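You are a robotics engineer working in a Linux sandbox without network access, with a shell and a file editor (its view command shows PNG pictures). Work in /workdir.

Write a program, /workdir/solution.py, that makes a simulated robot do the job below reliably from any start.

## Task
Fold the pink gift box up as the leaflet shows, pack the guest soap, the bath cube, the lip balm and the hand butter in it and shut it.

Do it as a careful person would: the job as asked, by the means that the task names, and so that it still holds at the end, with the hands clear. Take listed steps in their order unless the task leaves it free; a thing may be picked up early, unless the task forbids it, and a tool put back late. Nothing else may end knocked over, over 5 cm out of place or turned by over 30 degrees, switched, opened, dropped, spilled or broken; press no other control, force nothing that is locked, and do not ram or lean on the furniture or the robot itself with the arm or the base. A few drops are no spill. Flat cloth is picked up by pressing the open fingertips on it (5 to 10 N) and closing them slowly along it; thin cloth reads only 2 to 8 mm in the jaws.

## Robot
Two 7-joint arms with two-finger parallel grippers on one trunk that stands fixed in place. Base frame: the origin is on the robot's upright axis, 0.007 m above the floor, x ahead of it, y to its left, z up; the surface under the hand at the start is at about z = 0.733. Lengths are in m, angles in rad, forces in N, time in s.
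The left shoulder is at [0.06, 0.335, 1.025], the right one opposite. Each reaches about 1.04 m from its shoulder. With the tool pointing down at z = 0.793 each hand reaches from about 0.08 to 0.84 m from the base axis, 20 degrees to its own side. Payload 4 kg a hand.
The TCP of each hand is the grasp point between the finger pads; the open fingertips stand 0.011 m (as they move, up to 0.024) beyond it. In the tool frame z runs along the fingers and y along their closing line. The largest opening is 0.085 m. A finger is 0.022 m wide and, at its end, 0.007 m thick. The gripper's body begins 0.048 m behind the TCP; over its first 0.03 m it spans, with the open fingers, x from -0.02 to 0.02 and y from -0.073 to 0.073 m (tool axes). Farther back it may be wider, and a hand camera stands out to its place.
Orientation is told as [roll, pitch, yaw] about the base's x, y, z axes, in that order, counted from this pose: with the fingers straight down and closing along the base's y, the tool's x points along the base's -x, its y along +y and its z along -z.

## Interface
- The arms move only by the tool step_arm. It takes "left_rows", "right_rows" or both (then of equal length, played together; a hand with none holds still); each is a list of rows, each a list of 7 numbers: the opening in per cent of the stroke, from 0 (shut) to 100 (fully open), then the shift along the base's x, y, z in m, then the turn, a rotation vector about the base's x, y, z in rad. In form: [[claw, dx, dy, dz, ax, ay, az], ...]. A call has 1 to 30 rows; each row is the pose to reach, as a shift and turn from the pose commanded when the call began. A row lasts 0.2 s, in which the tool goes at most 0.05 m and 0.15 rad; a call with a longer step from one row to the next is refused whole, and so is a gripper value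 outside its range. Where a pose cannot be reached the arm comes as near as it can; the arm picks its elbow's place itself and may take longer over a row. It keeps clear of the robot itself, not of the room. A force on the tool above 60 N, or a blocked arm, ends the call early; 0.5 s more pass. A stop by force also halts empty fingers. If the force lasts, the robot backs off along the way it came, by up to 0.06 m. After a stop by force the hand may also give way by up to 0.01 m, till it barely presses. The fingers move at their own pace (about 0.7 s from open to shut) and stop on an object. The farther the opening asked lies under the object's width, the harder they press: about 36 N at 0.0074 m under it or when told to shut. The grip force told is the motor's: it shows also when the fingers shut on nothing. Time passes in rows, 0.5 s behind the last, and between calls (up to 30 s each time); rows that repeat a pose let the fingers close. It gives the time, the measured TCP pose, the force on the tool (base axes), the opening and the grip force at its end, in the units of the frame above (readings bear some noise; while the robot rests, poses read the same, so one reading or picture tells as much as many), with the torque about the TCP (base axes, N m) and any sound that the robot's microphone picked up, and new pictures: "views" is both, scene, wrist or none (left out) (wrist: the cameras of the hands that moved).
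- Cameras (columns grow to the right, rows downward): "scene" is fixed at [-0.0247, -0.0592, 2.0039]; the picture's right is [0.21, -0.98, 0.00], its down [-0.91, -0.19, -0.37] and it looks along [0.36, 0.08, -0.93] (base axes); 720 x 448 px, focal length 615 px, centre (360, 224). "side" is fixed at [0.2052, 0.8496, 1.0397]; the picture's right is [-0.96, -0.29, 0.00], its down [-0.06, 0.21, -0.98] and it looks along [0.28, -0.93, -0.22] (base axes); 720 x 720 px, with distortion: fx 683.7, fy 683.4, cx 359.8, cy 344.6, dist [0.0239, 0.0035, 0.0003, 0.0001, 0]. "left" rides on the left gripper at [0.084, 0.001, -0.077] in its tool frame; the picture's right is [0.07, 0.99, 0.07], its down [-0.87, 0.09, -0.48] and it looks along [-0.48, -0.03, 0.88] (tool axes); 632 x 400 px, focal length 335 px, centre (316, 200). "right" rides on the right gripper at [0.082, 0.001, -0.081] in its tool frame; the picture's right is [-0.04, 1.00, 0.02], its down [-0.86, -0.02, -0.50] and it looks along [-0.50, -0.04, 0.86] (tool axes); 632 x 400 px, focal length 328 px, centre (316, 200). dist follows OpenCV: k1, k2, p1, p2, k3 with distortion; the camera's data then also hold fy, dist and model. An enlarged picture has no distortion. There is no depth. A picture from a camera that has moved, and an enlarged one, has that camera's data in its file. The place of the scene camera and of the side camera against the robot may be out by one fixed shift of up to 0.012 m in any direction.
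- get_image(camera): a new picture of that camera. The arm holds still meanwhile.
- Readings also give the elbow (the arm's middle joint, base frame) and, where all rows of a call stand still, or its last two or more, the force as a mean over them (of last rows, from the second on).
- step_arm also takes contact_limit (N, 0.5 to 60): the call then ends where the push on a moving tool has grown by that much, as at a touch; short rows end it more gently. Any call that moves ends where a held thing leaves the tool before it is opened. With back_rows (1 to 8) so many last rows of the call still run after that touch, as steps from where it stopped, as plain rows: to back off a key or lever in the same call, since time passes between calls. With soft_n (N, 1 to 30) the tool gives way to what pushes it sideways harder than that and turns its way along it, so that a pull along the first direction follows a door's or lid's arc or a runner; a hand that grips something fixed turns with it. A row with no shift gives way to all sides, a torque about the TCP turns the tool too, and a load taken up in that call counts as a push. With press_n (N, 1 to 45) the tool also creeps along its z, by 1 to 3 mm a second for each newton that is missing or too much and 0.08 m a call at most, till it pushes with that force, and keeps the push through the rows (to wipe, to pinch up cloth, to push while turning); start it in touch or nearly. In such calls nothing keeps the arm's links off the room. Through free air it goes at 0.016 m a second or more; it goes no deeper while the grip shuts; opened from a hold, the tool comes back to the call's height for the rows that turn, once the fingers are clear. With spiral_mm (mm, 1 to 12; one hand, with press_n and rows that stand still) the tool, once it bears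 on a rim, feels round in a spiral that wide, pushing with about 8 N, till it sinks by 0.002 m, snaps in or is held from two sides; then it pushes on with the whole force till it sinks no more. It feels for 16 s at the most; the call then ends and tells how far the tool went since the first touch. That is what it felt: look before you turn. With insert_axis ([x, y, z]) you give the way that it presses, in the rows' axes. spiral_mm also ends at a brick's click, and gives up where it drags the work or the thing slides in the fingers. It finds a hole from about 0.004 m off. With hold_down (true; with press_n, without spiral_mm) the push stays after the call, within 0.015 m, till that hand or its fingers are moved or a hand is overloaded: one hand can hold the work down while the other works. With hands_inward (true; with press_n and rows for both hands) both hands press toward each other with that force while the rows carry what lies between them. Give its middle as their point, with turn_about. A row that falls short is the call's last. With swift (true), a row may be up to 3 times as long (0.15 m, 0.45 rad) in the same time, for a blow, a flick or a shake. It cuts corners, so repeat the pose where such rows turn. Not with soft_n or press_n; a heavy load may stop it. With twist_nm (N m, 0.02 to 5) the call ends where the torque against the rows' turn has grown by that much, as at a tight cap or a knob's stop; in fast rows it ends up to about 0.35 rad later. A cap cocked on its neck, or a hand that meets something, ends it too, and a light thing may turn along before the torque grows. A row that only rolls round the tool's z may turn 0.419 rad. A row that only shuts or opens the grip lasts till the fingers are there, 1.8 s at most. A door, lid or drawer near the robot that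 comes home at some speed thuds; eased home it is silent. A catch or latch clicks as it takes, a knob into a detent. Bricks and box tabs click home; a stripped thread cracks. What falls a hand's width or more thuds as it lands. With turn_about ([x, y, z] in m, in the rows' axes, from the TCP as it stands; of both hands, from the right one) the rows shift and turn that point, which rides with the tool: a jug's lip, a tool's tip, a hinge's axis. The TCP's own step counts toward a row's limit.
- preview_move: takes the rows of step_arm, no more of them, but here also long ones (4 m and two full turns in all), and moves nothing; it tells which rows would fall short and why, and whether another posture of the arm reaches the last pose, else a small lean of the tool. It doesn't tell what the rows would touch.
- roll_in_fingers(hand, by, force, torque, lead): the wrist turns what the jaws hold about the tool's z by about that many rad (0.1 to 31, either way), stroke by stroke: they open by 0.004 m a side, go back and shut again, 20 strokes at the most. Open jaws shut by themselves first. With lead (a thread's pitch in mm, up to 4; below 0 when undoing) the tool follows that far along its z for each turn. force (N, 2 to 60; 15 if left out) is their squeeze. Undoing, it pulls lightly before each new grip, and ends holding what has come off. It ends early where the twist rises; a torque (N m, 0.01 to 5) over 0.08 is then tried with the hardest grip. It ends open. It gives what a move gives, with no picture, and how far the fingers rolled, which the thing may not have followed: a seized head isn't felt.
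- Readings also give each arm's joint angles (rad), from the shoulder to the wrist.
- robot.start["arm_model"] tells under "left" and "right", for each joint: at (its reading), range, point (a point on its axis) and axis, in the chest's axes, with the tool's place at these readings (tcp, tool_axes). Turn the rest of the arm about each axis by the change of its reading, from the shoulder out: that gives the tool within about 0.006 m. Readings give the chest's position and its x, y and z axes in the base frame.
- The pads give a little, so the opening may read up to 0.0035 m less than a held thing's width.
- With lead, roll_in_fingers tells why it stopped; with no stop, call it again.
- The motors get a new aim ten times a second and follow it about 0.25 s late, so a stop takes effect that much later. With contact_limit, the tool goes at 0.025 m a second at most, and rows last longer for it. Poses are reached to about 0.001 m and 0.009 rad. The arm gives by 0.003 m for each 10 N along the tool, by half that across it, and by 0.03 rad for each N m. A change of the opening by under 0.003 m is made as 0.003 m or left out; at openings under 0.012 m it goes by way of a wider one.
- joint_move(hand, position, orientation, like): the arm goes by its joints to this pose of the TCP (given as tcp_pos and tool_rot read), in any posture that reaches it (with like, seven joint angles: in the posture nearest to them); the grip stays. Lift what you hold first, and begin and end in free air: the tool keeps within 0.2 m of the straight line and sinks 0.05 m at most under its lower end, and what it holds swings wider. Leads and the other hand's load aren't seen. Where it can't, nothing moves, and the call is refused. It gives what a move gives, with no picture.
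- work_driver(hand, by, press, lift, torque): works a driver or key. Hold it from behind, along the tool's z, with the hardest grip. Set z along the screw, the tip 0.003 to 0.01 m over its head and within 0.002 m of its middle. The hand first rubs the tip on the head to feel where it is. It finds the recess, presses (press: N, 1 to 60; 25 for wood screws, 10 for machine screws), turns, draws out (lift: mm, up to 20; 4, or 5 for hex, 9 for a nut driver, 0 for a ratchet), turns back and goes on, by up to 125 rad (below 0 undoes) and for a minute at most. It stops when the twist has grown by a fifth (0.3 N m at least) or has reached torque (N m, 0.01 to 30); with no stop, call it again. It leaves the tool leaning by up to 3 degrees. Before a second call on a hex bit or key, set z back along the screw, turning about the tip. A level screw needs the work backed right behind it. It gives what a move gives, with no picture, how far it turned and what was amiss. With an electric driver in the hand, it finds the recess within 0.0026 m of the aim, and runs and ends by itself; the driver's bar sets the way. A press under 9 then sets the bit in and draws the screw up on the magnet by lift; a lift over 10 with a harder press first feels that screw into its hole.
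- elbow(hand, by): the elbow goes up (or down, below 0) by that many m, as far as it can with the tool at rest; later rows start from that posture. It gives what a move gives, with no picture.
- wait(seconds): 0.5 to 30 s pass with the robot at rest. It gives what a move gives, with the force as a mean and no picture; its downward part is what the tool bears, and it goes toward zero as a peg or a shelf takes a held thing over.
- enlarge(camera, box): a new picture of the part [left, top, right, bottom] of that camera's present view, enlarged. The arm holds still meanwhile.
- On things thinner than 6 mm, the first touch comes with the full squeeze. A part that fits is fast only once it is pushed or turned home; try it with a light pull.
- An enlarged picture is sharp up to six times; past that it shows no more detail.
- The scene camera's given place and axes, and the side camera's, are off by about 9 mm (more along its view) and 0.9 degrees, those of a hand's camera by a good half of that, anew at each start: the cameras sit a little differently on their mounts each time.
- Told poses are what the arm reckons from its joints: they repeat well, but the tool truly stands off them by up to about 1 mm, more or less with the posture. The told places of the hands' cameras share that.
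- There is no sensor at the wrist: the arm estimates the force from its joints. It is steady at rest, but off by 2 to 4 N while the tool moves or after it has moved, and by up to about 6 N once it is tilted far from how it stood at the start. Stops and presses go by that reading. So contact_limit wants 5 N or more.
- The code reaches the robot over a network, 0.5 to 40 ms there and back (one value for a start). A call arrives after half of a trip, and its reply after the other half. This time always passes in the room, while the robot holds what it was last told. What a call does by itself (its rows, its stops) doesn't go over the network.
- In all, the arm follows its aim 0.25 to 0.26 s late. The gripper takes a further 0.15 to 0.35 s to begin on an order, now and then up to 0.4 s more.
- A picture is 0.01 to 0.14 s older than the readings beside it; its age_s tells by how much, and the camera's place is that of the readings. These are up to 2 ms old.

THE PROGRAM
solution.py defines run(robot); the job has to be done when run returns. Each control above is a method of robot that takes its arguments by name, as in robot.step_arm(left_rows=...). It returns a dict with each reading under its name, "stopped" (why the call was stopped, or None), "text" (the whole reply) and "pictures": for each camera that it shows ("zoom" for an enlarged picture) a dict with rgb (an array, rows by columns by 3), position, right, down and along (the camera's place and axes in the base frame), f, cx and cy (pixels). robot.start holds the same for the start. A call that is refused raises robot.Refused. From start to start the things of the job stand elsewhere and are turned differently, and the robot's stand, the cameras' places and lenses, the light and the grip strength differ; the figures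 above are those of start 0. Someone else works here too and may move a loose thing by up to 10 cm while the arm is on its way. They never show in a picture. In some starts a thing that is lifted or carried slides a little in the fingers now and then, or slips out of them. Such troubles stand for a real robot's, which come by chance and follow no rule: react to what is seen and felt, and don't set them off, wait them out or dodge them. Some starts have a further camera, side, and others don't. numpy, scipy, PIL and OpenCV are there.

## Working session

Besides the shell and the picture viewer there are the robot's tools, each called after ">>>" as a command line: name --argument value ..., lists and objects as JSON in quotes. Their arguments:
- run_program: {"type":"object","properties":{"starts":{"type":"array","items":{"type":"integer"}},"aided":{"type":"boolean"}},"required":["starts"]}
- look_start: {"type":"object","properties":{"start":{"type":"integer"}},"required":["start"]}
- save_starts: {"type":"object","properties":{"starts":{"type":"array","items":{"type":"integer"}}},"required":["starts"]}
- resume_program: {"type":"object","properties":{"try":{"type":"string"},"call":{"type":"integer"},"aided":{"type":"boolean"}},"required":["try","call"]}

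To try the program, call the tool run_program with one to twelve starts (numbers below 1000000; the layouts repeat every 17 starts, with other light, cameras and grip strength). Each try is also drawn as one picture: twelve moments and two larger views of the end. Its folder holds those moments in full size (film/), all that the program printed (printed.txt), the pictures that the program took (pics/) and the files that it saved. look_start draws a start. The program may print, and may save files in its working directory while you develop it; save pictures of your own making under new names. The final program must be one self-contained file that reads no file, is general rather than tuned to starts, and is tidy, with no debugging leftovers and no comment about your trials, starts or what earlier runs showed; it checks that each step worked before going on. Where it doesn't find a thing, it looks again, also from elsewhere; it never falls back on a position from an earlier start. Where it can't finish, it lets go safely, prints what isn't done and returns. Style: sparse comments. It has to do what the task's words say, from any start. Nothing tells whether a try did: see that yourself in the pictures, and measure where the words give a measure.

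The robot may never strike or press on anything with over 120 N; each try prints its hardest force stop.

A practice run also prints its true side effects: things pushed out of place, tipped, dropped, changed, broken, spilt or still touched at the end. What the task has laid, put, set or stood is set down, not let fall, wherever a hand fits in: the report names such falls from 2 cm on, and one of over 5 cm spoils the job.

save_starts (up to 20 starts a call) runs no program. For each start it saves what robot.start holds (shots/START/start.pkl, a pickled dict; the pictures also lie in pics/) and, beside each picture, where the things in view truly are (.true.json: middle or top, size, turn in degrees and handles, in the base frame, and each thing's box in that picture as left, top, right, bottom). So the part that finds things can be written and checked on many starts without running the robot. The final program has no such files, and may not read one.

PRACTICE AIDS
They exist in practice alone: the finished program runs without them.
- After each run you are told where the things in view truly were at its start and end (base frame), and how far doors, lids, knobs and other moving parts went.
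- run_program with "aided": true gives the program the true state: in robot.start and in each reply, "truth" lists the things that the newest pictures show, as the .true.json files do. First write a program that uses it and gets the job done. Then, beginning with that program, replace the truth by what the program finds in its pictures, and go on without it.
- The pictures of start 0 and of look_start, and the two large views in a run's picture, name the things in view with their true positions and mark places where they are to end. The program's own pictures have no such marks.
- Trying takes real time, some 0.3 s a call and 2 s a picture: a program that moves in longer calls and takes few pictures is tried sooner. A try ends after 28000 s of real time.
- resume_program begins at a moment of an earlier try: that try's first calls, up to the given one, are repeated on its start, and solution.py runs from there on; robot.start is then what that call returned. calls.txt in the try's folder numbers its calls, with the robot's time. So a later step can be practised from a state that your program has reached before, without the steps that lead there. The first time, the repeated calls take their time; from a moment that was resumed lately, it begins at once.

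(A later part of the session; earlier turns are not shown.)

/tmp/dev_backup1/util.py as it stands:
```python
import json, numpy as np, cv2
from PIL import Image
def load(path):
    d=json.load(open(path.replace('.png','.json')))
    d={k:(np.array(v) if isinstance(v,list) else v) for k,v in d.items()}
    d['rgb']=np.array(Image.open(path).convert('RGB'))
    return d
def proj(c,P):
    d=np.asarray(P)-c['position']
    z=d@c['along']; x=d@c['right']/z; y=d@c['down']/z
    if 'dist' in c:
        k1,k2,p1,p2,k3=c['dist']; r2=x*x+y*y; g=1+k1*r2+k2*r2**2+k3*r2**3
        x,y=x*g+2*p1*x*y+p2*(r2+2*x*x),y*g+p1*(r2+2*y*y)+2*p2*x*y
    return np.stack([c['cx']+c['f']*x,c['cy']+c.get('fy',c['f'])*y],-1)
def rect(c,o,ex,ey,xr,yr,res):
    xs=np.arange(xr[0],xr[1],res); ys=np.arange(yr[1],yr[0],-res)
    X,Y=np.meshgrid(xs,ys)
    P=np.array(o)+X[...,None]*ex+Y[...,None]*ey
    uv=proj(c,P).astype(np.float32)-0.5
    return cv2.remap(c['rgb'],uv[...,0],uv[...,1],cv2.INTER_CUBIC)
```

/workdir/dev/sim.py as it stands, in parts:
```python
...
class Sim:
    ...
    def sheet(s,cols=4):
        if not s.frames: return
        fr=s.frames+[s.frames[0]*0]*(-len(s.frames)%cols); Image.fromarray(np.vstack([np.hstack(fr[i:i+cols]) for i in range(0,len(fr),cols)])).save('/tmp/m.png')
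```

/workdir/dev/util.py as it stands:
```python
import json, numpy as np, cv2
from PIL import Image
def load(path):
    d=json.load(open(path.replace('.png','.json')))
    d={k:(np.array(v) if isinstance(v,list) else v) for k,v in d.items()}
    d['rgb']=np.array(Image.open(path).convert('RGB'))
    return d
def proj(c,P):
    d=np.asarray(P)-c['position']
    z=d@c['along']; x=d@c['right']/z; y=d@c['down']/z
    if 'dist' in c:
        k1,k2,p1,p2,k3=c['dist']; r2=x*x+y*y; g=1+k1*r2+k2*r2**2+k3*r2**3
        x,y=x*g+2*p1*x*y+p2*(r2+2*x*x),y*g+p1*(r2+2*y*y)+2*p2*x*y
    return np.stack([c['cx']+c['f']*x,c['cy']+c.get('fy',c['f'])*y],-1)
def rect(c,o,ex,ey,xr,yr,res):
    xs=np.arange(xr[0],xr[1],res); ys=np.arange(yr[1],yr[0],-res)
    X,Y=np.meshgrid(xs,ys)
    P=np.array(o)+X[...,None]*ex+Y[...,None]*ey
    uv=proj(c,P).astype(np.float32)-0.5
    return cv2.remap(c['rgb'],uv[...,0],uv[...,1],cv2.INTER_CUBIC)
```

```bash
cd /workdir/runs && cat > /workdir/dev/roll.py <<'E'
import json,sys,numpy as np
for d in sys.argv[1:]:
    L=[json.loads(l) for l in open(d+'/states.txt')]
    for s in ('right','left'):
        print(d,s); n=0; last=None
        for r in L:
            T=r['T']; g=lambda k:T.get(k,{}).get('now',0)
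            a,b,c=g(s+' outer wall'),g(s+' wall top'),g(s+' inner wall')
            if c>50 and n<13:
                n+=1
                p=np.array([90.8,1.5])
                for l,t in ((57.9,a),(6.8,a+b),(57.8,a+b+c)): p=p+l*np.array([np.cos(np.radians(t)),np.sin(np.radians(t))])
                o=(a,b,c,p.round(1).tolist(),'bw',g('back wall'),'fw',g('front wall'),'ears',g(s+' front ear'),g(s+' back ear'),'gap',r['aim'][s][6])
                if n>3: print(' ',r['t'],*o)
E
python3 ../dev/roll.py 037_start14 037_start3 031_start0 030_start0 029_start0; awk '$1>200 && $1<335' 037_start3/printed.txt | sed 's/ [LR]e\[-\?[01] -\?[01] -\?[012]\]F\[-\?[0-4] -\?[0-4] -\?[0-4]\]//g' | awk 'NF>2' | cut -c1-200; grep reach 037_start3/printed.txt | head -3 | cut -c1-300
```

```text
037_start14 right
  274.6 89.0 76.9 92.9 [74.0, 4.3] bw 86.2 fw 90.0 ears 89.4 89.4 gap 18.0
  276.1 89.5 70.6 104.1 [79.1, 4.2] bw 86.2 fw 90.0 ears 89.5 89.4 gap 13.0
  277.8 89.9 69.4 109.2 [83.0, 4.0] bw 86.2 fw 90.0 ears 89.5 89.5 gap 9.0
  278.9 89.9 69.4 109.2 [83.0, 4.0] bw 86.2 fw 90.0 ears 89.5 89.5 gap 9.0
  280.2 89.9 69.4 109.2 [83.0, 4.0] bw 86.2 fw 90.0 ears 89.5 89.5 gap 30.0
  281.9 89.8 69.5 109.1 [83.0, 4.0] bw 86.2 fw 89.9 ears 89.5 89.5 gap 30.0
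  283.2 89.8 69.5 109.1 [83.0, 4.0] bw 86.2 fw 89.9 ears 89.5 89.5 gap 0.0
  284.8 90.4 68.7 109.7 [82.8, 4.0] bw 86.2 fw 90.0 ears 90.0 90.0 gap 0.0
  286.1 90.4 68.8 109.7 [82.9, 4.0] bw 86.2 fw 86.8 ears 90.0 90.0 gap 0.0
  288.3 90.4 68.8 109.6 [82.8, 4.0] bw 86.1 fw 86.8 ears 90.0 90.0 gap 0.0
037_start14 left
  310.7 89.7 76.4 92.9 [73.5, 4.3] bw 86.1 fw 86.8 ears 89.5 89.5 gap 18.0
  311.6 89.9 70.3 109.8 [84.5, 3.9] bw 86.1 fw 86.8 ears 89.5 89.5 gap 13.0
  313.3 89.6 80.2 100.1 [84.4, 2.8] bw 86.1 fw 86.8 ears 89.5 89.5 gap 9.0
  314.4 89.6 80.9 99.5 [84.5, 2.7] bw 86.1 fw 86.8 ears 89.5 89.5 gap 9.0
  315.8 89.5 81.0 98.2 [83.3, 2.7] bw 86.1 fw 86.8 ears 89.4 89.4 gap 30.0
  316.7 89.5 81.0 98.2 [83.3, 2.7] bw 86.1 fw 86.8 ears 89.4 89.4 gap 30.0
  318.0 89.5 81.0 98.2 [83.3, 2.7] bw 86.1 fw 86.8 ears 89.4 89.4 gap 0.0
  319.6 90.1 90.2 90.1 [84.3, 1.6] bw 86.1 fw 86.8 ears 89.9 89.9 gap 0.0
  322.9 89.5 90.3 90.1 [84.4, 1.6] bw 86.1 fw 86.8 ears 89.4 89.9 gap 60.0
  326.1 89.5 90.3 89.0 [83.3, 1.6] bw 86.9 fw 87.1 ears 89.4 89.4 gap 0.0
037_start3 right
  268.6 90.2 74.0 96.0 [74.2, 4.3] bw 87.8 fw 89.6 ears 91.3 91.4 gap 18.0
  270.0 89.3 73.1 99.4 [76.8, 4.2] bw 87.8 fw 89.6 ears 89.4 89.4 gap 13.0
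  272.6 89.7 80.2 100.0 [84.3, 2.8] bw 87.8 fw 89.6 ears 89.5 89.5 gap 9.0
  273.8 89.6 81.1 99.1 [84.3, 2.7] bw 87.8 fw 89.8 ears 89.5 89.5 gap 9.0
  275.1 89.6 81.2 98.0 [83.3, 2.7] bw 87.8 fw 89.8 ears 89.5 89.5 gap 30.0
  276.7 89.6 81.2 98.0 [83.3, 2.7] bw 87.8 fw 89.8 ears 89.5 89.5 gap 30.0
  278.0 89.6 81.2 98.0 [83.3, 2.7] bw 87.8 fw 89.8 ears 89.5 89.5 gap 0.0
  279.6 90.4 92.7 87.7 [84.4, 1.2] bw 87.8 fw 89.8 ears 90.0 90.0 gap 0.0
  280.9 90.4 93.2 87.2 [84.4, 1.2] bw 87.8 fw 89.8 ears 90.0 90.1 gap 0.0
  283.2 90.4 93.9 86.5 [84.4, 1.1] bw 88.2 fw 89.8 ears 90.0 90.1 gap 0.0
037_start3 left
  309.5 89.1 78.5 90.3 [73.0, 4.3] bw 88.2 fw 89.8 ears 89.5 89.5 gap 18.0
  310.9 89.3 72.4 100.5 [77.2, 4.3] bw 88.2 fw 89.8 ears 89.4 89.5 gap 13.0
  312.6 89.9 69.5 108.9 [82.8, 4.0] bw 88.2 fw 89.8 ears 89.5 89.5 gap 9.0
  313.8 89.9 69.5 109.0 [82.9, 4.0] bw 88.2 fw 89.8 ears 89.5 89.5 gap 9.0
  315.1 89.8 69.5 108.9 [82.8, 4.0] bw 88.2 fw 89.8 ears 89.5 89.5 gap 30.0
  316.0 89.8 69.5 108.9 [82.8, 4.0] bw 88.2 fw 89.8 ears 89.5 89.5 gap 30.0
  317.3 89.8 69.6 108.8 [82.8, 4.0] bw 88.2 fw 89.8 ears 89.5 89.5 gap 0.0
  318.8 89.8 69.7 108.7 [82.8, 4.0] bw 88.2 fw 89.8 ears 89.5 89.5 gap 0.0
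  322.1 89.8 69.6 108.7 [82.7, 4.0] bw 88.2 fw 89.8 ears 89.5 89.5 gap 60.0
  325.3 89.8 69.6 108.7 [82.7, 4.0] bw 88.2 fw 89.8 ears 89.5 89.5 gap 0.0
031_start0 right
  239.1 90.1 73.6 97.0 [74.8, 4.3] bw 86.2 fw 90.0 ears 90.2 90.2 gap 18.0
  240.5 89.4 72.1 101.1 [77.5, 4.2] bw 86.2 fw 90.0 ears 89.5 89.5 gap 13.0
  243.1 89.7 80.2 100.0 [84.3, 2.8] bw 86.2 fw 90.0 ears 89.5 89.5 gap 9.0
  244.8 89.7 80.2 100.0 [84.3, 2.8] bw 86.2 fw 90.0 ears 89.5 89.5 gap 9.0
  245.9 89.7 81.0 99.4 [84.5, 2.7] bw 86.2 fw 89.9 ears 89.5 89.5 gap 9.0
  247.2 89.6 81.1 98.1 [83.3, 2.7] bw 86.2 fw 90.0 ears 89.5 89.5 gap 30.0
  248.1 89.6 81.1 98.1 [83.3, 2.7] bw 86.2 fw 90.0 ears 89.5 89.5 gap 30.0
  249.4 89.6 81.1 98.1 [83.3, 2.7] bw 86.2 fw 90.1 ears 89.5 89.5 gap 0.0
  250.9 90.4 88.5 91.8 [84.3, 1.7] bw 86.2 fw 90.0 ears 90.0 90.1 gap 0.0
  252.2 90.4 89.4 91.0 [84.4, 1.6] bw 86.2 fw 90.0 ears 90.0 90.0 gap 0.0
031_start0 left
  274.2 89.9 72.3 99.7 [76.3, 4.3] bw 88.1 fw 90.0 ears 90.6 90.6 gap 18.0
  275.6 89.4 71.4 102.5 [78.2, 4.2] bw 88.1 fw 90.0 ears 89.5 89.5 gap 13.0
  277.3 89.9 71.2 108.9 [84.5, 3.8] bw 88.1 fw 90.0 ears 89.5 89.5 gap 9.0
  278.4 90.0 81.2 99.2 [84.5, 2.6] bw 88.1 fw 90.0 ears 89.5 89.5 gap 9.0
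  279.7 89.6 81.3 97.9 [83.3, 2.7] bw 88.1 fw 90.0 ears 89.5 89.5 gap 30.0
  280.6 89.6 81.3 97.9 [83.3, 2.7] bw 88.1 fw 90.0 ears 89.5 89.5 gap 30.0
  281.9 89.6 81.3 97.9 [83.3, 2.7] bw 88.1 fw 90.0 ears 89.5 89.5 gap 0.0
  283.4 90.4 93.3 87.1 [84.4, 1.2] bw 88.1 fw 90.0 ears 90.0 90.0 gap 0.0
030_start0 right
  175.1 89.5 75.3 94.9 [74.4, 4.3] bw 88.2 fw 89.6 ears 89.7 89.7 gap 18.0
  176.1 89.5 70.5 104.2 [79.1, 4.2] bw 88.2 fw 89.6 ears 89.5 89.5 gap 13.0
  178.1 89.6 80.6 99.2 [83.9, 2.8] bw 88.1 fw 89.6 ears 89.5 89.5 gap 9.0
  179.8 89.6 80.6 99.2 [83.9, 2.8] bw 88.1 fw 89.6 ears 89.5 89.5 gap 9.0
  181.4 89.6 82.2 97.4 [83.7, 2.6] bw 88.1 fw 89.7 ears 89.5 89.5 gap 9.0
  182.7 89.6 82.5 96.8 [83.4, 2.5] bw 88.2 fw 89.8 ears 89.5 89.5 gap 30.0
  182.7 89.6 82.5 96.8 [83.4, 2.5] bw 88.2 fw 89.8 ears 89.5 89.5 gap 30.0
030_start0 left
029_start0 right
  175.6 88.9 83.4 83.3 [70.8, 4.3] bw 88.2 fw 89.5 ears 89.4 89.4 gap 9.0
  176.9 88.9 87.7 76.7 [68.5, 4.4] bw 88.2 fw 89.6 ears 89.4 89.4 gap 30.0
029_start0 left
206.8 ck_ear lbe=91
214.1 k_wall box[-1 -1 2 0 2] fw=91 bw=92 l=7
217.6 k_wall box[-1 -1 3 0 2]
218.9 k_wall Le[-0 -1 -0]F[-4 -6 -2] fw=90 l=1
220.6 k_wall Le[1 -1 0]F[-3 -6 -2] bw=88
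225.6 t_side Rgap2.7 box[-1 1 13 0 6] row=4 fw=87
226.7 t_side box[0 1 13 0 6] low=2
227.4 t_side Re[-1 1 2]F[1 -1 6] Rgap2.7 row=1 fw=90 low=10 lwt=5 liw=5
229.1 t_side low=41 lwt=8 liw=7
232.7 e_side low=38 lwt=1 liw=1
237.6 all_go fw=88
244.5 t_wall Lgap2.7 fw=90
245.2 t_wall Lgap2.7
248.9 t_side Lgap2.7 box[2 -0 12 0 6] fw=87
250.1 t_side box[2 -0 12 0 6]
250.8 t_side Le[1 -1 2]F[0 -4 6] Lgap2.7 row=10 rwt=6 riw=5 fw=90
252.5 t_side row=41 rwt=8 riw=8
254.6 l_side row=83 rwt=6 riw=6
256.8 l_side row=87 rwt=91 riw=10
265.4 l_side row=90 rwt=99 riw=55
266.3 l_side rwt=93 riw=67 rbe=92
267.7 l_side rwt=82 rfe=91 riw=83
268.6 l_side rwt=74 riw=96
270.0 l_side Rgap15.2 riw=99 rbe=89
272.6 l_side rwt=80
273.8 l_side Re[0 0 1]F[2 1 5]
275.1 l_side riw=98
279.6 l_side Re[-1 -0 7]F[3 -2 16] rwt=93 riw=88
288.8 t_side low=48
291.1 l_side low=85 lwt=4 liw=4
293.2 l_side low=87 lwt=88 liw=11
302.3 l_side Le[2 -0 3]F[-1 -1 3] low=89 lwt=98 liw=55 lfe=90
303.9 l_side Le[1 -0 3]F[-1 -1 2] lbe=90 liw=60
306.8 l_side lwt=89 liw=75
309.5 l_side Lgap19.6 riw=86 lwt=78 liw=90
310.9 l_side Lgap14.9 lwt=72 liw=100
312.6 l_side lwt=70 liw=109
313.8 l_side Le[0 1 5]F[-1 -2 11] Lgap10.8
318.8 l_side Le[3 0 8]F[-1 -3 21]
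322.1 _sides Re[-3 0 8]F[3 -1 1] box[-4 -1 0 0 0]
327.0 ld_box box[26 2 1 2 0] low=68 lwt=55 liw=62
329.4 pack Re[-2 0 8]F[1 -1 1] box[11 1 0 0 0] low=54
330.5 pack Re[-2 0 8]F[2 1 2] box[13 2 0 0 0] low=53
332.0 pack Re[-2 0 9]F[1 0 2] Rgap55.2 box[13 2 0 0 0]
350.3 pack Re[-3 1 46]F[1 -1 0] right hand out of reach, approached as far as the arm can: row 1 (row 1: joint 4 at its end (1 is at the shoulder); short by 0.007 m and 0.0 rad)
481.5 ld_box Le[-44 19 53]F[-2 -3 -1] Lrot[2 2 21] left hand out of reach, approached as far as the arm can: row 8 (row 8: joint 4 at its end (1 is at the shoulder); short by 0.011 m and 0.087 rad)
483.0 ld_box Le[-46 21 63]F[-2 -2 -1] Lrot[3 1 21] left hand out of reach, approached as far as the arm can: row 4 (row 4: joint 4 at its end (1 is at the shoulder); short by 0.004 m and 0.0 rad)
```

```bash
cd /workdir/runs && sed -i 's/if n>3: print/if n>0: print/' ../dev/roll.py; python3 ../dev/roll.py $(for d in 0{1,2}*; do [ -f $d/states.txt ] && echo $d; done) | grep -B1 '^ ' | grep -v '^--' | cut -c1-110 | tail -50; sed -i 's/if n>0: print/if n>3: print/' ../dev/roll.py; grep -h "click" 037_start3/printed.txt; ls 037_start3 | head -12; sed -n '150,160p' 037_start3/calls.txt | cut -c1-200
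```

```text
  155.7 89.9 69.5 104.6 [78.5, 4.3] bw 81.3 fw 89.9 ears 89.5 0 gap 12.0
  157.0 89.6 69.9 105.6 [79.9, 4.2] bw 81.8 fw 89.9 ears 89.9 0 gap 12.0
025_start0 right
  161.9 90.6 79.3 86.7 [70.1, 4.4] bw 82.0 fw 90.1 ears 94.7 93.1 gap 18.0
  163.2 90.6 79.5 86.5 [70.1, 4.3] bw 82.4 fw 90.1 ears 94.6 93.1 gap 13.0
  164.9 90.3 80.3 85.6 [70.0, 4.4] bw 82.6 fw 89.9 ears 94.0 92.4 gap 9.0
  168.1 88.8 85.9 79.4 [69.4, 4.4] bw 83.4 fw 89.9 ears 89.4 89.3 gap 30.0
026_start0 right
  152.1 88.8 74.2 84.8 [63.7, 7.9] bw 81.2 fw 89.9 ears 92.2 0 gap 32.0
  153.4 89.7 69.6 107.0 [81.0, 4.1] bw 81.5 fw 90.2 ears 89.5 0 gap 12.0
  155.3 89.7 69.6 107.0 [81.0, 4.1] bw 81.6 fw 90.4 ears 89.5 0 gap 12.0
  156.2 89.7 69.6 107.0 [81.0, 4.1] bw 81.6 fw 90.4 ears 89.5 0 gap 12.0
  158.3 89.8 69.6 107.4 [81.4, 4.1] bw 81.7 fw 90.4 ears 89.5 0 gap 12.0
  159.6 89.8 69.5 108.4 [82.3, 4.0] bw 81.7 fw 86.4 ears 89.5 0 gap 12.0
  160.5 89.9 69.3 108.7 [82.4, 4.1] bw 81.8 fw 86.4 ears 89.5 0 gap 12.0
  162.6 90.2 69.2 110.8 [84.4, 4.0] bw 82.0 fw 86.4 ears 89.7 0 gap 9.0
  163.5 90.1 69.8 110.2 [84.4, 3.9] bw 82.0 fw 86.4 ears 89.6 0 gap 9.0
  165.2 89.3 66.6 104.5 [75.7, 5.2] bw 82.0 fw 86.4 ears 89.4 0 gap 30.0
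  167.1 88.6 59.2 99.6 [64.2, 9.6] bw 81.9 fw 86.3 ears 89.4 0 gap 30.0
  168.2 88.6 53.9 102.9 [62.8, 11.0] bw 81.6 fw 86.5 ears 89.4 0 gap 30.0
  168.2 88.6 53.9 102.9 [62.8, 11.0] bw 81.6 fw 86.5 ears 89.4 0 gap 30.0
027_start0 right
  169.4 88.2 79.7 73.9 [58.7, 9.9] bw 83.4 fw 89.9 ears 89.4 89.1 gap 45.0
  170.7 88.9 81.0 86.5 [71.6, 4.4] bw 83.4 fw 89.9 ears 89.4 89.3 gap 22.0
  173.0 89.7 74.0 105.0 [83.3, 3.5] bw 83.4 fw 90.0 ears 89.5 89.7 gap 16.0
  174.3 89.7 74.1 104.9 [83.3, 3.5] bw 83.4 fw 90.0 ears 89.5 89.7 gap 16.0
  176.0 89.7 74.1 104.9 [83.3, 3.5] bw 83.4 fw 90.0 ears 89.5 89.7 gap 12.0
  177.8 89.8 74.5 105.7 [84.5, 3.4] bw 83.4 fw 90.0 ears 89.5 89.5 gap 9.0
  179.4 89.7 74.7 104.4 [83.3, 3.4] bw 83.4 fw 90.0 ears 89.5 89.5 gap 30.0
  179.4 89.7 74.7 104.4 [83.3, 3.4] bw 83.4 fw 90.0 ears 89.5 89.5 gap 30.0
028_start0 right
  181.1 89.7 74.7 104.4 [83.3, 3.4] bw 83.4 fw 90.0 ears 89.5 89.5 gap 30.0
  182.4 89.7 74.7 104.4 [83.3, 3.4] bw 83.4 fw 90.0 ears 89.5 89.5 gap 0.0
  183.5 89.7 77.0 102.1 [83.3, 3.2] bw 83.4 fw 90.0 ears 89.5 89.5 gap 0.0
  184.2 90.3 80.5 98.7 [83.3, 2.7] bw 85.1 fw 90.0 ears 89.8 89.5 gap 0.0
  184.9 90.4 80.5 98.7 [83.3, 2.7] bw 87.9 fw 90.0 ears 90.0 89.5 gap 0.0
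  185.6 90.5 84.1 95.2 [83.3, 2.2] bw 87.9 fw 90.0 ears 90.1 89.5 gap 0.0
  186.3 89.5 84.1 95.1 [83.2, 2.4] bw 88.0 fw 90.0 ears 89.5 89.5 gap 0.0
  187.8 90.5 84.7 94.9 [83.6, 2.2] bw 88.0 fw 90.0 ears 90.5 89.5 gap 0.0
  193.3 90.5 84.9 94.9 [83.8, 2.1] bw 88.0 fw 90.0 ears 90.7 89.5 gap 0.0
  194.2 89.5 84.6 94.7 [83.3, 2.3] bw 88.1 fw 90.0 ears 89.5 89.5 gap 0.0
  195.9 89.5 84.6 94.7 [83.3, 2.3] bw 88.1 fw 90.0 ears 89.5 89.5 gap 0.0
  206.4 89.5 84.6 94.7 [83.3, 2.3] bw 88.1 fw 90.0 ears 89.5 89.5 gap 0.0
  206.4 89.5 84.6 94.7 [83.3, 2.3] bw 88.1 fw 90.0 ears 89.5 89.5 gap 0.0
029_start0 right
  170.8 90.4 98.7 50.5 [54.4, 8.5] bw 88.2 fw 89.9 ears 94.6 93.3 gap 32.0
  172.6 88.9 89.7 74.0 [67.8, 4.4] bw 88.2 fw 89.7 ears 89.4 89.4 gap 13.0
  174.2 88.9 83.8 82.6 [70.5, 4.3] bw 88.2 fw 89.7 ears 89.4 89.4 gap 9.0
  175.6 88.9 83.4 83.3 [70.8, 4.3] bw 88.2 fw 89.5 ears 89.4 89.4 gap 9.0
  176.9 88.9 87.7 76.7 [68.5, 4.4] bw 88.2 fw 89.6 ears 89.4 89.4 gap 30.0
calls.txt
d001.pkl
d002.pkl
d003.pkl
d004.pkl
d005.pkl
d006.pkl
d007.pkl
d008.pkl
d009.pkl
d010.pkl
d011.pkl
150 266.3 s step_arm
151 267.7 s step_arm
152 268.6 s step_arm
153 270.0 s step_arm
154 271.9 s step_arm
155 272.6 s step_arm
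156 273.8 s step_arm
157 275.1 s step_arm
158 276.7 s step_arm
159 278.0 s step_arm
160 279.6 s step_arm
```

```bash
cd /workdir/dev && cat > ds.py <<'E'
import pickle,glob,numpy as np,cv2
def dload(f):
    d=pickle.load(open(f,'rb'))
    for p in d['P'].values(): p['rgb']=cv2.imdecode(p['rgb'],1)
    return d
def sheet(ims,cols,path='/tmp/m.png',w=None):
    w=w or min(720,1896//cols); ims=[cv2.resize(i,(w,i.shape[0]*w//i.shape[1]),interpolation=cv2.INTER_AREA) for i in ims]; h=max(i.shape[0] for i in ims)
    ims=[np.pad(i,((0,h-i.shape[0]),(0,0),(0,0))) for i in ims]; ims+=[ims[0]*0]*(-len(ims)%cols)
    cv2.imwrite(path,np.vstack([np.hstack(ims[i:i+cols]) for i in range(0,len(ims),cols)])[...,::-1])
def label(im,t): im=np.ascontiguousarray(im).copy(); cv2.putText(im,str(t),(4,18),0,.6,(255,255,0),2); return im
E
python3 - <<'E'
from ds import *
for f in sorted(glob.glob('/workdir/runs/037_start14/d*.pkl')):
    d=pickle.load(open(f,'rb')); print(f[-7:-4],d['kind'][0],d['fn'],d['r']['t'],end=' | ')
ims=[]
for r,k,c in (('14',1,'right'),('14',1,'left'),('14',2,'scene'),('3',1,'right'),('3',1,'left'),('3',2,'scene'),('14',3,'left'),('14',4,'left'),('14',6,'right')):
    ims.append(label(dload(f'/workdir/runs/037_start{r}/d{k:03d}.pkl')['P'][c]['rgb'],(r,k,c)))
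sheet(ims,3)
E
```

```text
Traceback (most recent call last):
  File "<stdin>", line 3, in <module>
KeyError: 't'
```

View /tmp/m.png

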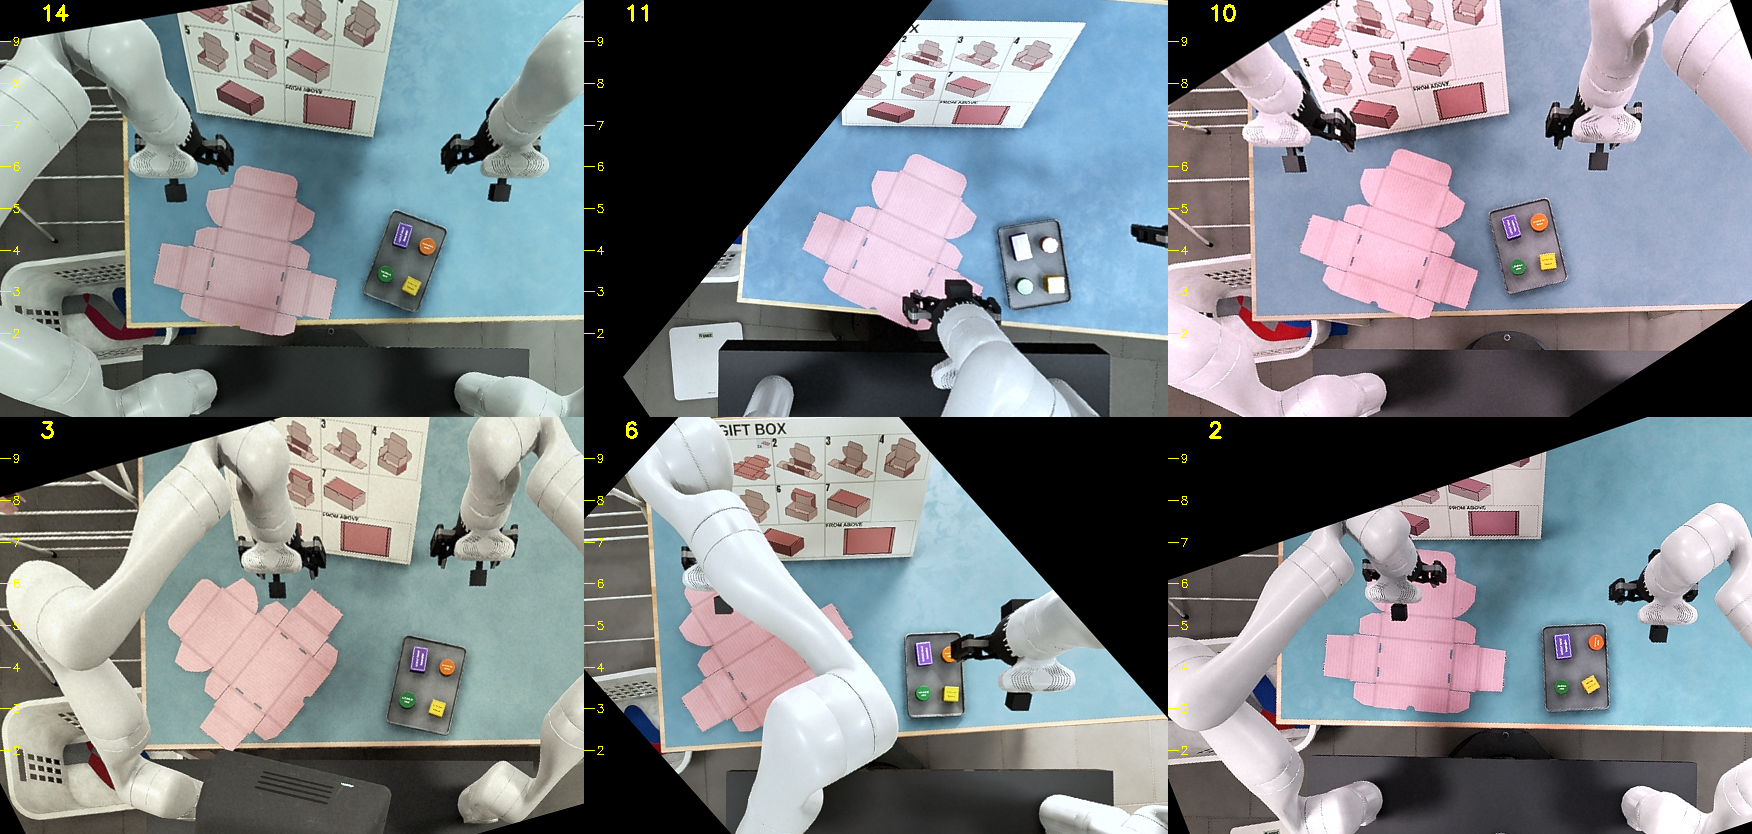

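View /workdir/runs/037_start3/film.png

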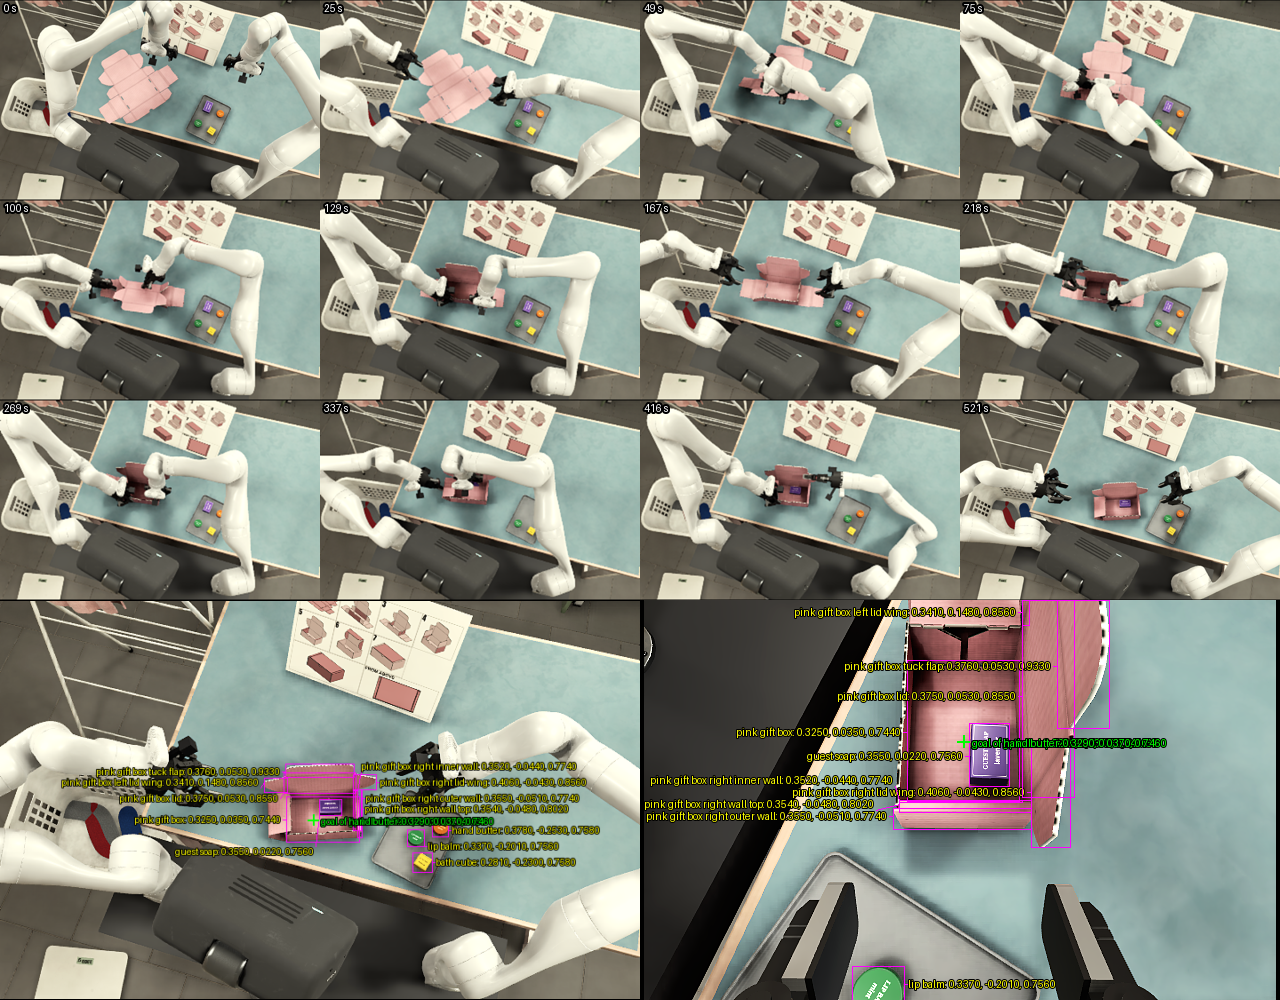

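```bash
cd /workdir/dev && python3 - <<'E'
from ds import *
s=pickle.load(open('/workdir/shots/0/start.pkl','rb'))
m=s['arm_model']['right']; print(m if not isinstance(m,dict) else {k:v for k,v in m.items()})
for k in (5,11,6,13,1):
    s=pickle.load(open(f'/workdir/shots/{k}/start.pkl','rb')); print(k,*[(s[h+'_tcp_pos'],s[h+'_tool_rot'],s[h+'_joint angles']) for h in ('left','right')])
d=pickle.load(open('/workdir/runs/037_start14/d001.pkl','rb')); print(d['r'].keys(),d['r']['text'][:300],{k:v for k,v in d['P']['left'].items() if k!='rgb'})
for f in sorted(glob.glob('/workdir/runs/037_start14/d*.pkl')):
    d=pickle.load(open(f,'rb')); print(f[-6:-4],d['fn'],end=' | ')
ims=[]
for r,k,c in (('14',1,'right'),('14',1,'left'),('3',1,'right'),('14',3,'left'),('14',4,'left'),('14',6,'right')):
    ims.append(label(dload(f'/workdir/runs/037_start{r}/d{k:03d}.pkl')['P'][c]['rgb'],(r,k,c)))
sheet(ims,3)
E
```

```text
{'at': [-0.28746, 0.56182, -0.99815, 1.36136, 0.46618, 1.46398, 2.4555], 'range': [[-3.05433, 3.05433], [-2.19911, 2.19911], [-3.05433, 3.05433], [0.03491, 2.53073], [-3.05433, 3.05433], [-2.04204, 2.04204], [-3.05433, 3.05433]], 'point': [[0.06, -0.33, -0.1284], [0.0585, -0.3352, 0.0], [0.1641, -0.373, 0.178], [0.2683, -0.4002, 0.3589], [0.4253, -0.2643, 0.3396], [0.5066, -0.1975, 0.3283], [0.5065, -0.1972, 0.1609]], 'axis': [[0.0, 0.0, 1.0], [0.2835, 0.959, 0.0], [-0.5109, 0.151, -0.8463], [-0.5285, 0.7213, 0.4478], [-0.7694, -0.6298, 0.1064], [-0.6334, 0.7739, 0.0009], [0.0004, -0.0009, 1.0]], 'slides': [False, False, False, False, False, False, False], 'tcp': [0.5064, -0.1971, 0.0188], 'tool_axes': [[-1.0, 0.0002, 0.0004], [0.0002, 1.0, 0.0009], [-0.0004, 0.0009, -1.0]]}
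5 ([0.4546, 0.0703, 1.0763], [0.0, 0.0, 0.002], [0.361, 0.415, -0.353, 1.262, 0.14, 1.489, 2.443]) ([0.4844, -0.3999, 1.0599], [-0.004, -0.003, 0.0], [0.642, 0.487, 1.281, 1.497, -0.464, 1.497, -2.503])
11 ([0.3758, -0.008, 1.0089], [-0.001, -0.002, -0.002], [0.855, 0.394, 0.058, 1.482, -0.023, 1.264, 2.347]) ([0.4922, -0.3876, 1.0036], [0.0, 0.0, -0.002], [0.6, 0.51, 1.141, 1.607, -0.475, 1.335, -2.534])
6 ([0.5249, 0.3872, 1.0321], [0.0, 0.0, -0.002], [0.49, 0.52, 1.018, 1.429, -0.442, 1.433, -2.616]) ([0.3739, -0.0305, 1.0869], [0.0, 0.002, 0.0], [0.757, 0.293, -0.002, 1.377, 0.0, 1.473, 2.384])
13 ([0.4311, 0.1601, 1.0615], [0.0, 0.0, 0.0], [-0.108, 0.319, -0.737, 1.513, 0.216, 1.393, 2.499]) ([0.4551, -0.2966, 1.0889], [0.0, 0.0, 0.0], [-0.757, 0.487, -1.34, 1.464, 0.473, 1.557, 2.581])
1 ([0.495, 0.2246, 1.0038], [0.0, -0.002, 0.0], [-0.298, 0.49, -0.827, 1.524, 0.37, 1.288, 2.567]) ([0.4209, -0.1865, 1.0927], [0.0, -0.002, -0.002], [-0.318, 0.295, -0.939, 1.485, 0.239, 1.48, 2.519])
dict_keys(['stopped', 'text', 'taken', 'truth']) taken {'position': array([0.3075, 0.3936, 1.0492]), 'right': array([-0.9996, -0.0156,  0.0223]), 'down': array([-0.02  ,  0.9769, -0.213 ]), 'along': array([-0.0186, -0.2134, -0.9768]), 'f': 379.6, 'cx': 316.0, 'cy': 200.0, 'age_s': 0.035}
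01 views | 02 all | 03 all | 04 all | 05 all | 06 all | 07 all | 08 break_back_crease | 09 raise_front_wall | 10 raise_front_wall | 11 raise_back_wall | 12 pinch_front_wall | 13 fold_back_ear | 14 fold_sides | 15 pinch_front_wall | 16 fold_back_ear | 17 right_back_wall | 18 lift_side | 19 crease_side | 20 fold_sides | 21 pinch_front_wall | 22 lift_side | 23 fold_sides | 24 lift_side | 25 fold_sides | 26 hold_box | 27 pack | 28 pack | 29 pack | 30 pack | 31 pack | 32 pack | 33 pack | 34 pack | 35 pack | 36 pack | 37 pack | 38 pack | 39 all | 40 pinch_front_wall | 41 fold_tuck_flap | 42 fold_wing | 43 shut | 44 pinch_front_wall | 45 fold_wing | 46 shut | 47 hold_box | 48 lower_lid | 49 tuck_lid_in | 50 shut | 
```

View /tmp/m.png

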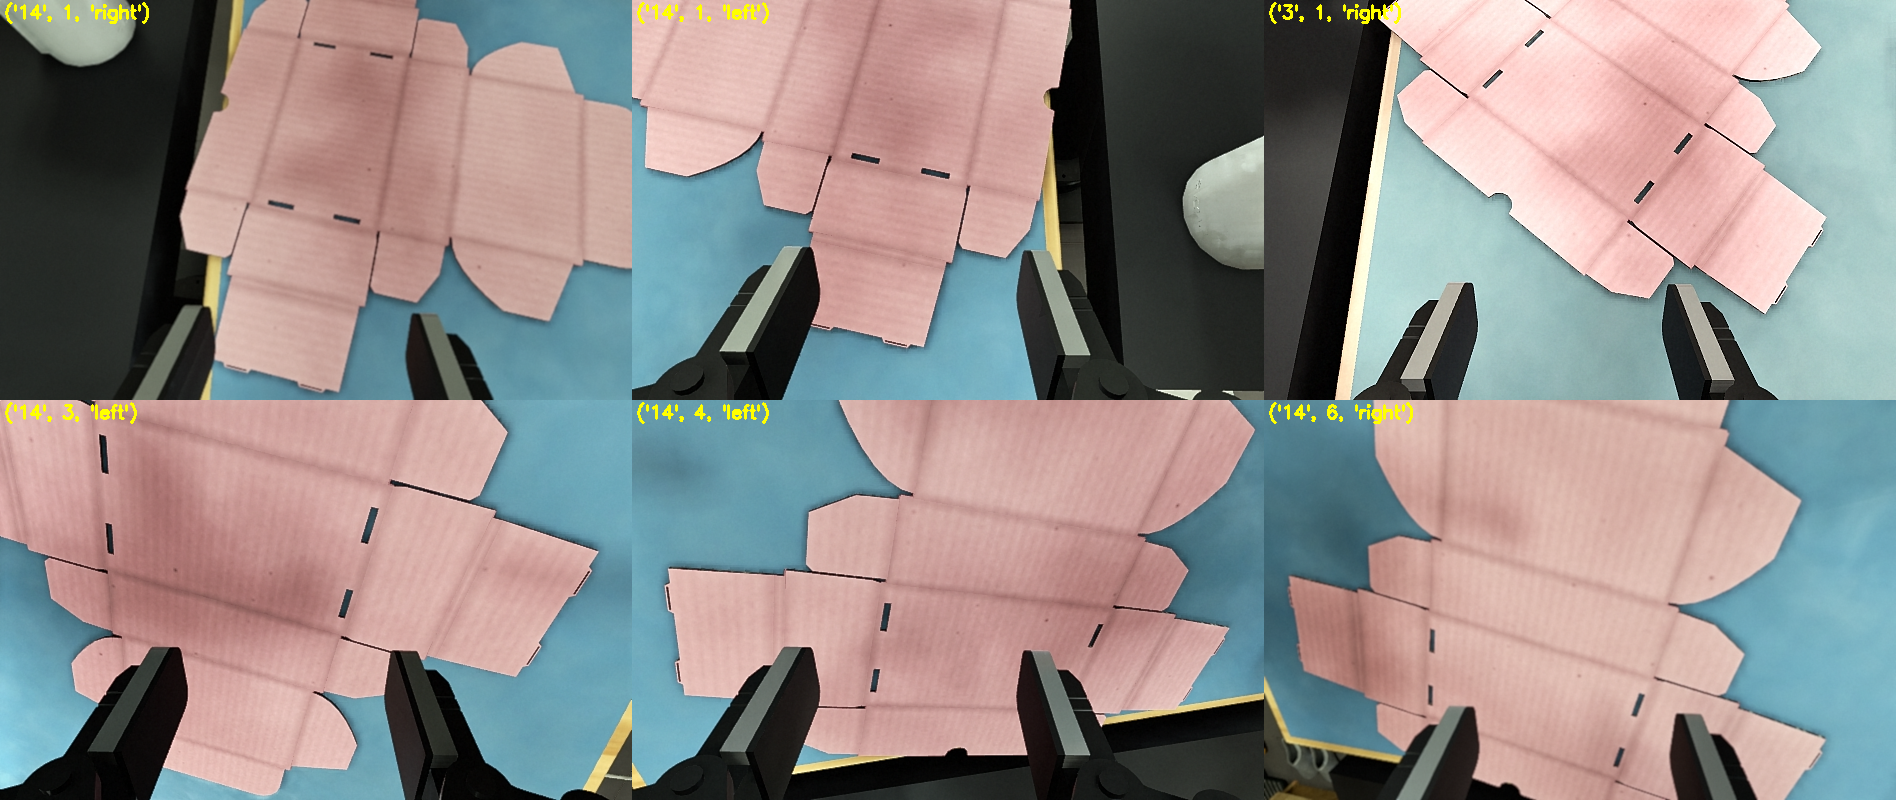

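```bash
cd /workdir/dev && python3 - <<'E'
from ds import *
from util import *
import os
ims=[]
for s in range(20):
    f=f'/workdir/shots/{s}/pics/000_side.png'
    if os.path.exists(f):
        c=load(f); print(s,c['position'].round(2),c['along'].round(2))
        if c['along'][1]>-.3: ims+= [label(c['rgb'],s)]
sheet(ims[:3],3)
E
```

```text
0 [0.21 0.85 1.04] [ 0.28 -0.93 -0.22]
1 [-0.   -0.96  1.3 ] [ 0.43  0.83 -0.36]
2 [ 0.09 -0.66  1.2 ] [ 0.42  0.79 -0.44]
3 [0.08 0.85 1.16] [ 0.3  -0.88 -0.37]
4 [ 0.32 -1.08  1.24] [ 0.1   0.95 -0.3 ]
5 [0.47 0.79 1.2 ] [ 0.03 -0.9  -0.44]
6 [ 0.28 -0.55  1.28] [ 0.08  0.86 -0.51]
7 [ 0.18 -0.7   1.08] [ 0.27  0.93 -0.26]
8 [0.17 0.87 1.27] [ 0.35 -0.79 -0.5 ]
9 [0.21 0.94 1.23] [ 0.23 -0.85 -0.47]
10 [-0.11  0.8   1.21] [ 0.53 -0.73 -0.43]
11 [-0.14 -1.04  1.36] [ 0.43  0.81 -0.4 ]
12 [ 0.39 -0.68  1.05] [ 0.02  0.98 -0.22]
13 [0.34 0.81 1.14] [ 0.16 -0.91 -0.37]
14 [0.02 0.85 1.1 ] [ 0.51 -0.81 -0.29]
15 [0.13 0.78 1.16] [ 0.4  -0.82 -0.4 ]
16 [0.12 0.79 1.06] [ 0.37 -0.9  -0.24]
17 [0.36 0.84 1.13] [ 0.1  -0.93 -0.34]
18 [0.2  0.83 1.2 ] [ 0.31 -0.86 -0.41]
19 [0.21 0.87 1.19] [ 0.24 -0.87 -0.43]
```

View /tmp/m.png

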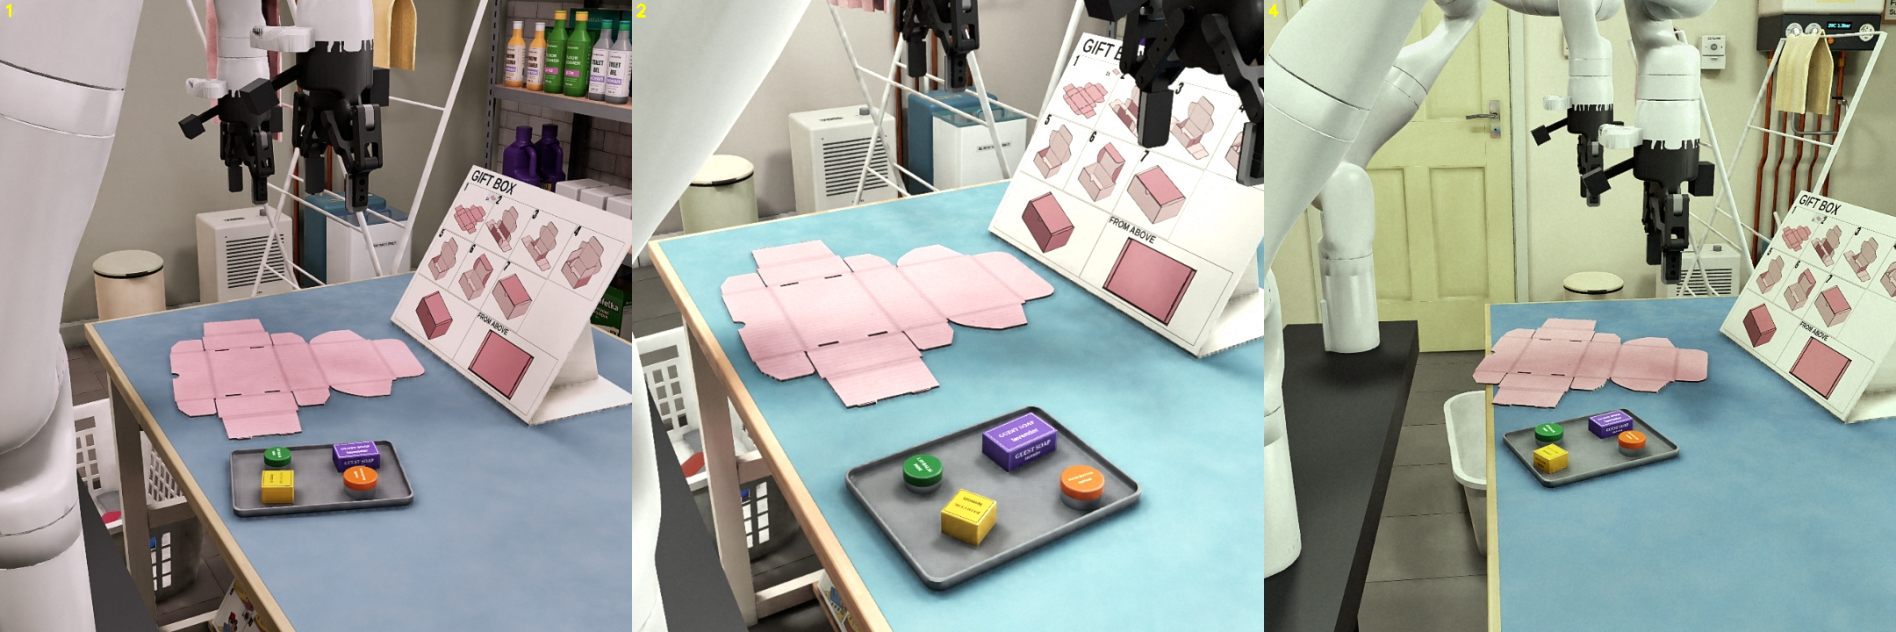

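```bash
cd /workdir/runs && ls 036_start0 | head -20; python3 - <<'E'
import json,numpy as np
for d in ('033_start0','034_start0','035_start0','036_start0'):
    try: L=[json.loads(l) for l in open(d+'/states.txt')]
    except Exception as e: print(d,e); continue
    last=None
    for r in L:
        a=np.array(r['aim']['left']); o=np.array(r['origin']); v=np.r_[a[:3]-o,a[3:]].round(1).tolist()
        if v!=last: print(d,r['t'],v,r['yaw']); last=v
E
cut -c1-150 036_start0/printed.txt | head -30; grep -n -A14 "def fold_tuck_flap" /tmp/dev_backup1/c_job.py; grep k_flap 032_start0/printed.txt | cut -c1-150
```

```text
calls.txt
film
film.png
pics
printed.txt
solution.py
states.txt
033_start0 374.0 [-45.3, 111.9, 85.5, 3.1, 44.9, -4.0, 0.0] -94.0
033_start0 377.1 [-8.9, 87.4, 78.8, 5.6, 79.8, 86.0, 0.0] -94.0
033_start0 378.8 [-8.9, 87.4, 56.8, 5.6, 79.8, 86.0, 0.0] -94.0
033_start0 381.9 [-8.9, 82.4, 56.8, 5.6, 79.8, 86.0, 0.0] -94.0
034_start0 373.9 [-47.0, 87.0, 85.5, 3.1, 44.9, -4.0, 0.0] -94.0
034_start0 376.1 [-9.5, 151.0, 150.0, 2.1, 29.9, 56.0, 0.0] -94.0
034_start0 384.1 [65.7, -22.5, 198.4, 48.7, 8.6, 86.0, 37.5] -94.0
034_start0 386.3 [46.6, -21.1, 162.0, 45.4, 8.9, 86.0, 36.6] -94.0
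034_start0 388.0 [11.3, -18.7, 144.0, 6.7, 11.6, 86.0, 30.9] -94.0
034_start0 390.2 [-13.0, -17.0, 123.1, -15.8, 13.1, 86.0, 29.3] -94.0
034_start0 391.4 [-16.4, -16.6, 118.9, -20.0, 13.6, 86.2, 29.3] -94.0
034_start0 392.1 [-17.1, -16.5, 118.0, -20.4, 13.5, 86.1, 29.3] -94.0
035_start0 373.9 [-47.0, 87.0, 85.5, 3.1, 44.9, -4.0, 0.0] -94.0
035_start0 377.0 [-8.9, 87.4, 78.8, 5.6, 79.8, 86.0, 0.0] -94.0
035_start0 378.5 [-8.9, 87.4, 59.8, 5.6, 79.8, 86.0, 0.0] -94.0
035_start0 381.8 [-9.9, 88.4, 59.8, 5.6, 79.8, 86.0, 0.0] -94.0
036_start0 373.9 [-47.0, 87.0, 85.5, 3.1, 44.9, -4.0, 0.0] -94.0
036_start0 377.0 [-8.9, 87.4, 78.8, 5.6, 79.8, 86.0, 0.0] -94.0
036_start0 378.5 [-8.9, 87.4, 59.8, 5.6, 79.8, 86.0, 0.0] -94.0
036_start0 381.8 [-9.9, 88.4, 59.8, 5.6, 79.8, 86.0, 0.0] -94.0
378.5 run Le[1 0 12]F[0 3 25]
386.9 ut_lid l=21
392.8 ut_lid Re[0 -1 2]F[3 -2 3] l=53 tf=111
394.9 ut_lid Re[0 -1 1]F[4 -3 2] l=68
397.0 ut_lid Re[1 2 2]F[2 -1 3] l=76 tf=101
397.9 ut_lid l=82 tf=97
399.0 ut_lid l=85 tf=94
399.9 ut_lid l=89 tf=91
401.0 ut_lid Re[-0 1 3]F[1 -2 7] l=91 tf=88
260:    def fold_tuck_flap(self, goal=118):
261-        def grip(flap, x=58, gap=0, lid=2):
262-            return self.at('right', x, *self.on_lid(lid, flap, 36), 90, 0, 360 - self.angle['back wall'] - lid - flap, gap)
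263-
264-        self.go('right', self.at('right', 170, -20, 170, 40, 0, 90, 40), self.at('right', 170, 20, 200, 70, 0, 200, 40), grip(0, 150, 40))
265-        self.go('right', grip(0, gap=40), step=25)
266-        self.go('right', grip(0, gap=6), hold=4)
267-        self.go('right', *[grip(a, gap=6) for a in span(0, goal + 7, 8)])
268-        self.arms.wait(6)
269-        self.go('right', *[grip(a, gap=6) for a in span(goal, .58 * goal, 8)])
270-        self.go('right', grip(.58 * goal, gap=20), hold=2)
271-        self.go('right', grip(.58 * goal, 160, 20), step=25)
272-        self.go('right', self.at('right', 170, 40, 170, 60, 0, 90, 56))
273-
274-    def fold_wing(self, hand, gap=14):
300.2 k_flap Re[0 -0 -0]F[0 -4 -0] Rrot[0 0 360]
301.7 k_flap Re[-0 -0 -0]F[0 -4 2] Rrot[0 0 360]
303.2 k_flap Re[0 -0 0]F[0 -5 0] Rrot[0 0 360] bw=90
307.1 k_flap Re[-0 -2 2]F[3 -6 6] rlG=-12 l=4 tf=122
315.7 k_flap rlG=-1 l=2 tf=71
```

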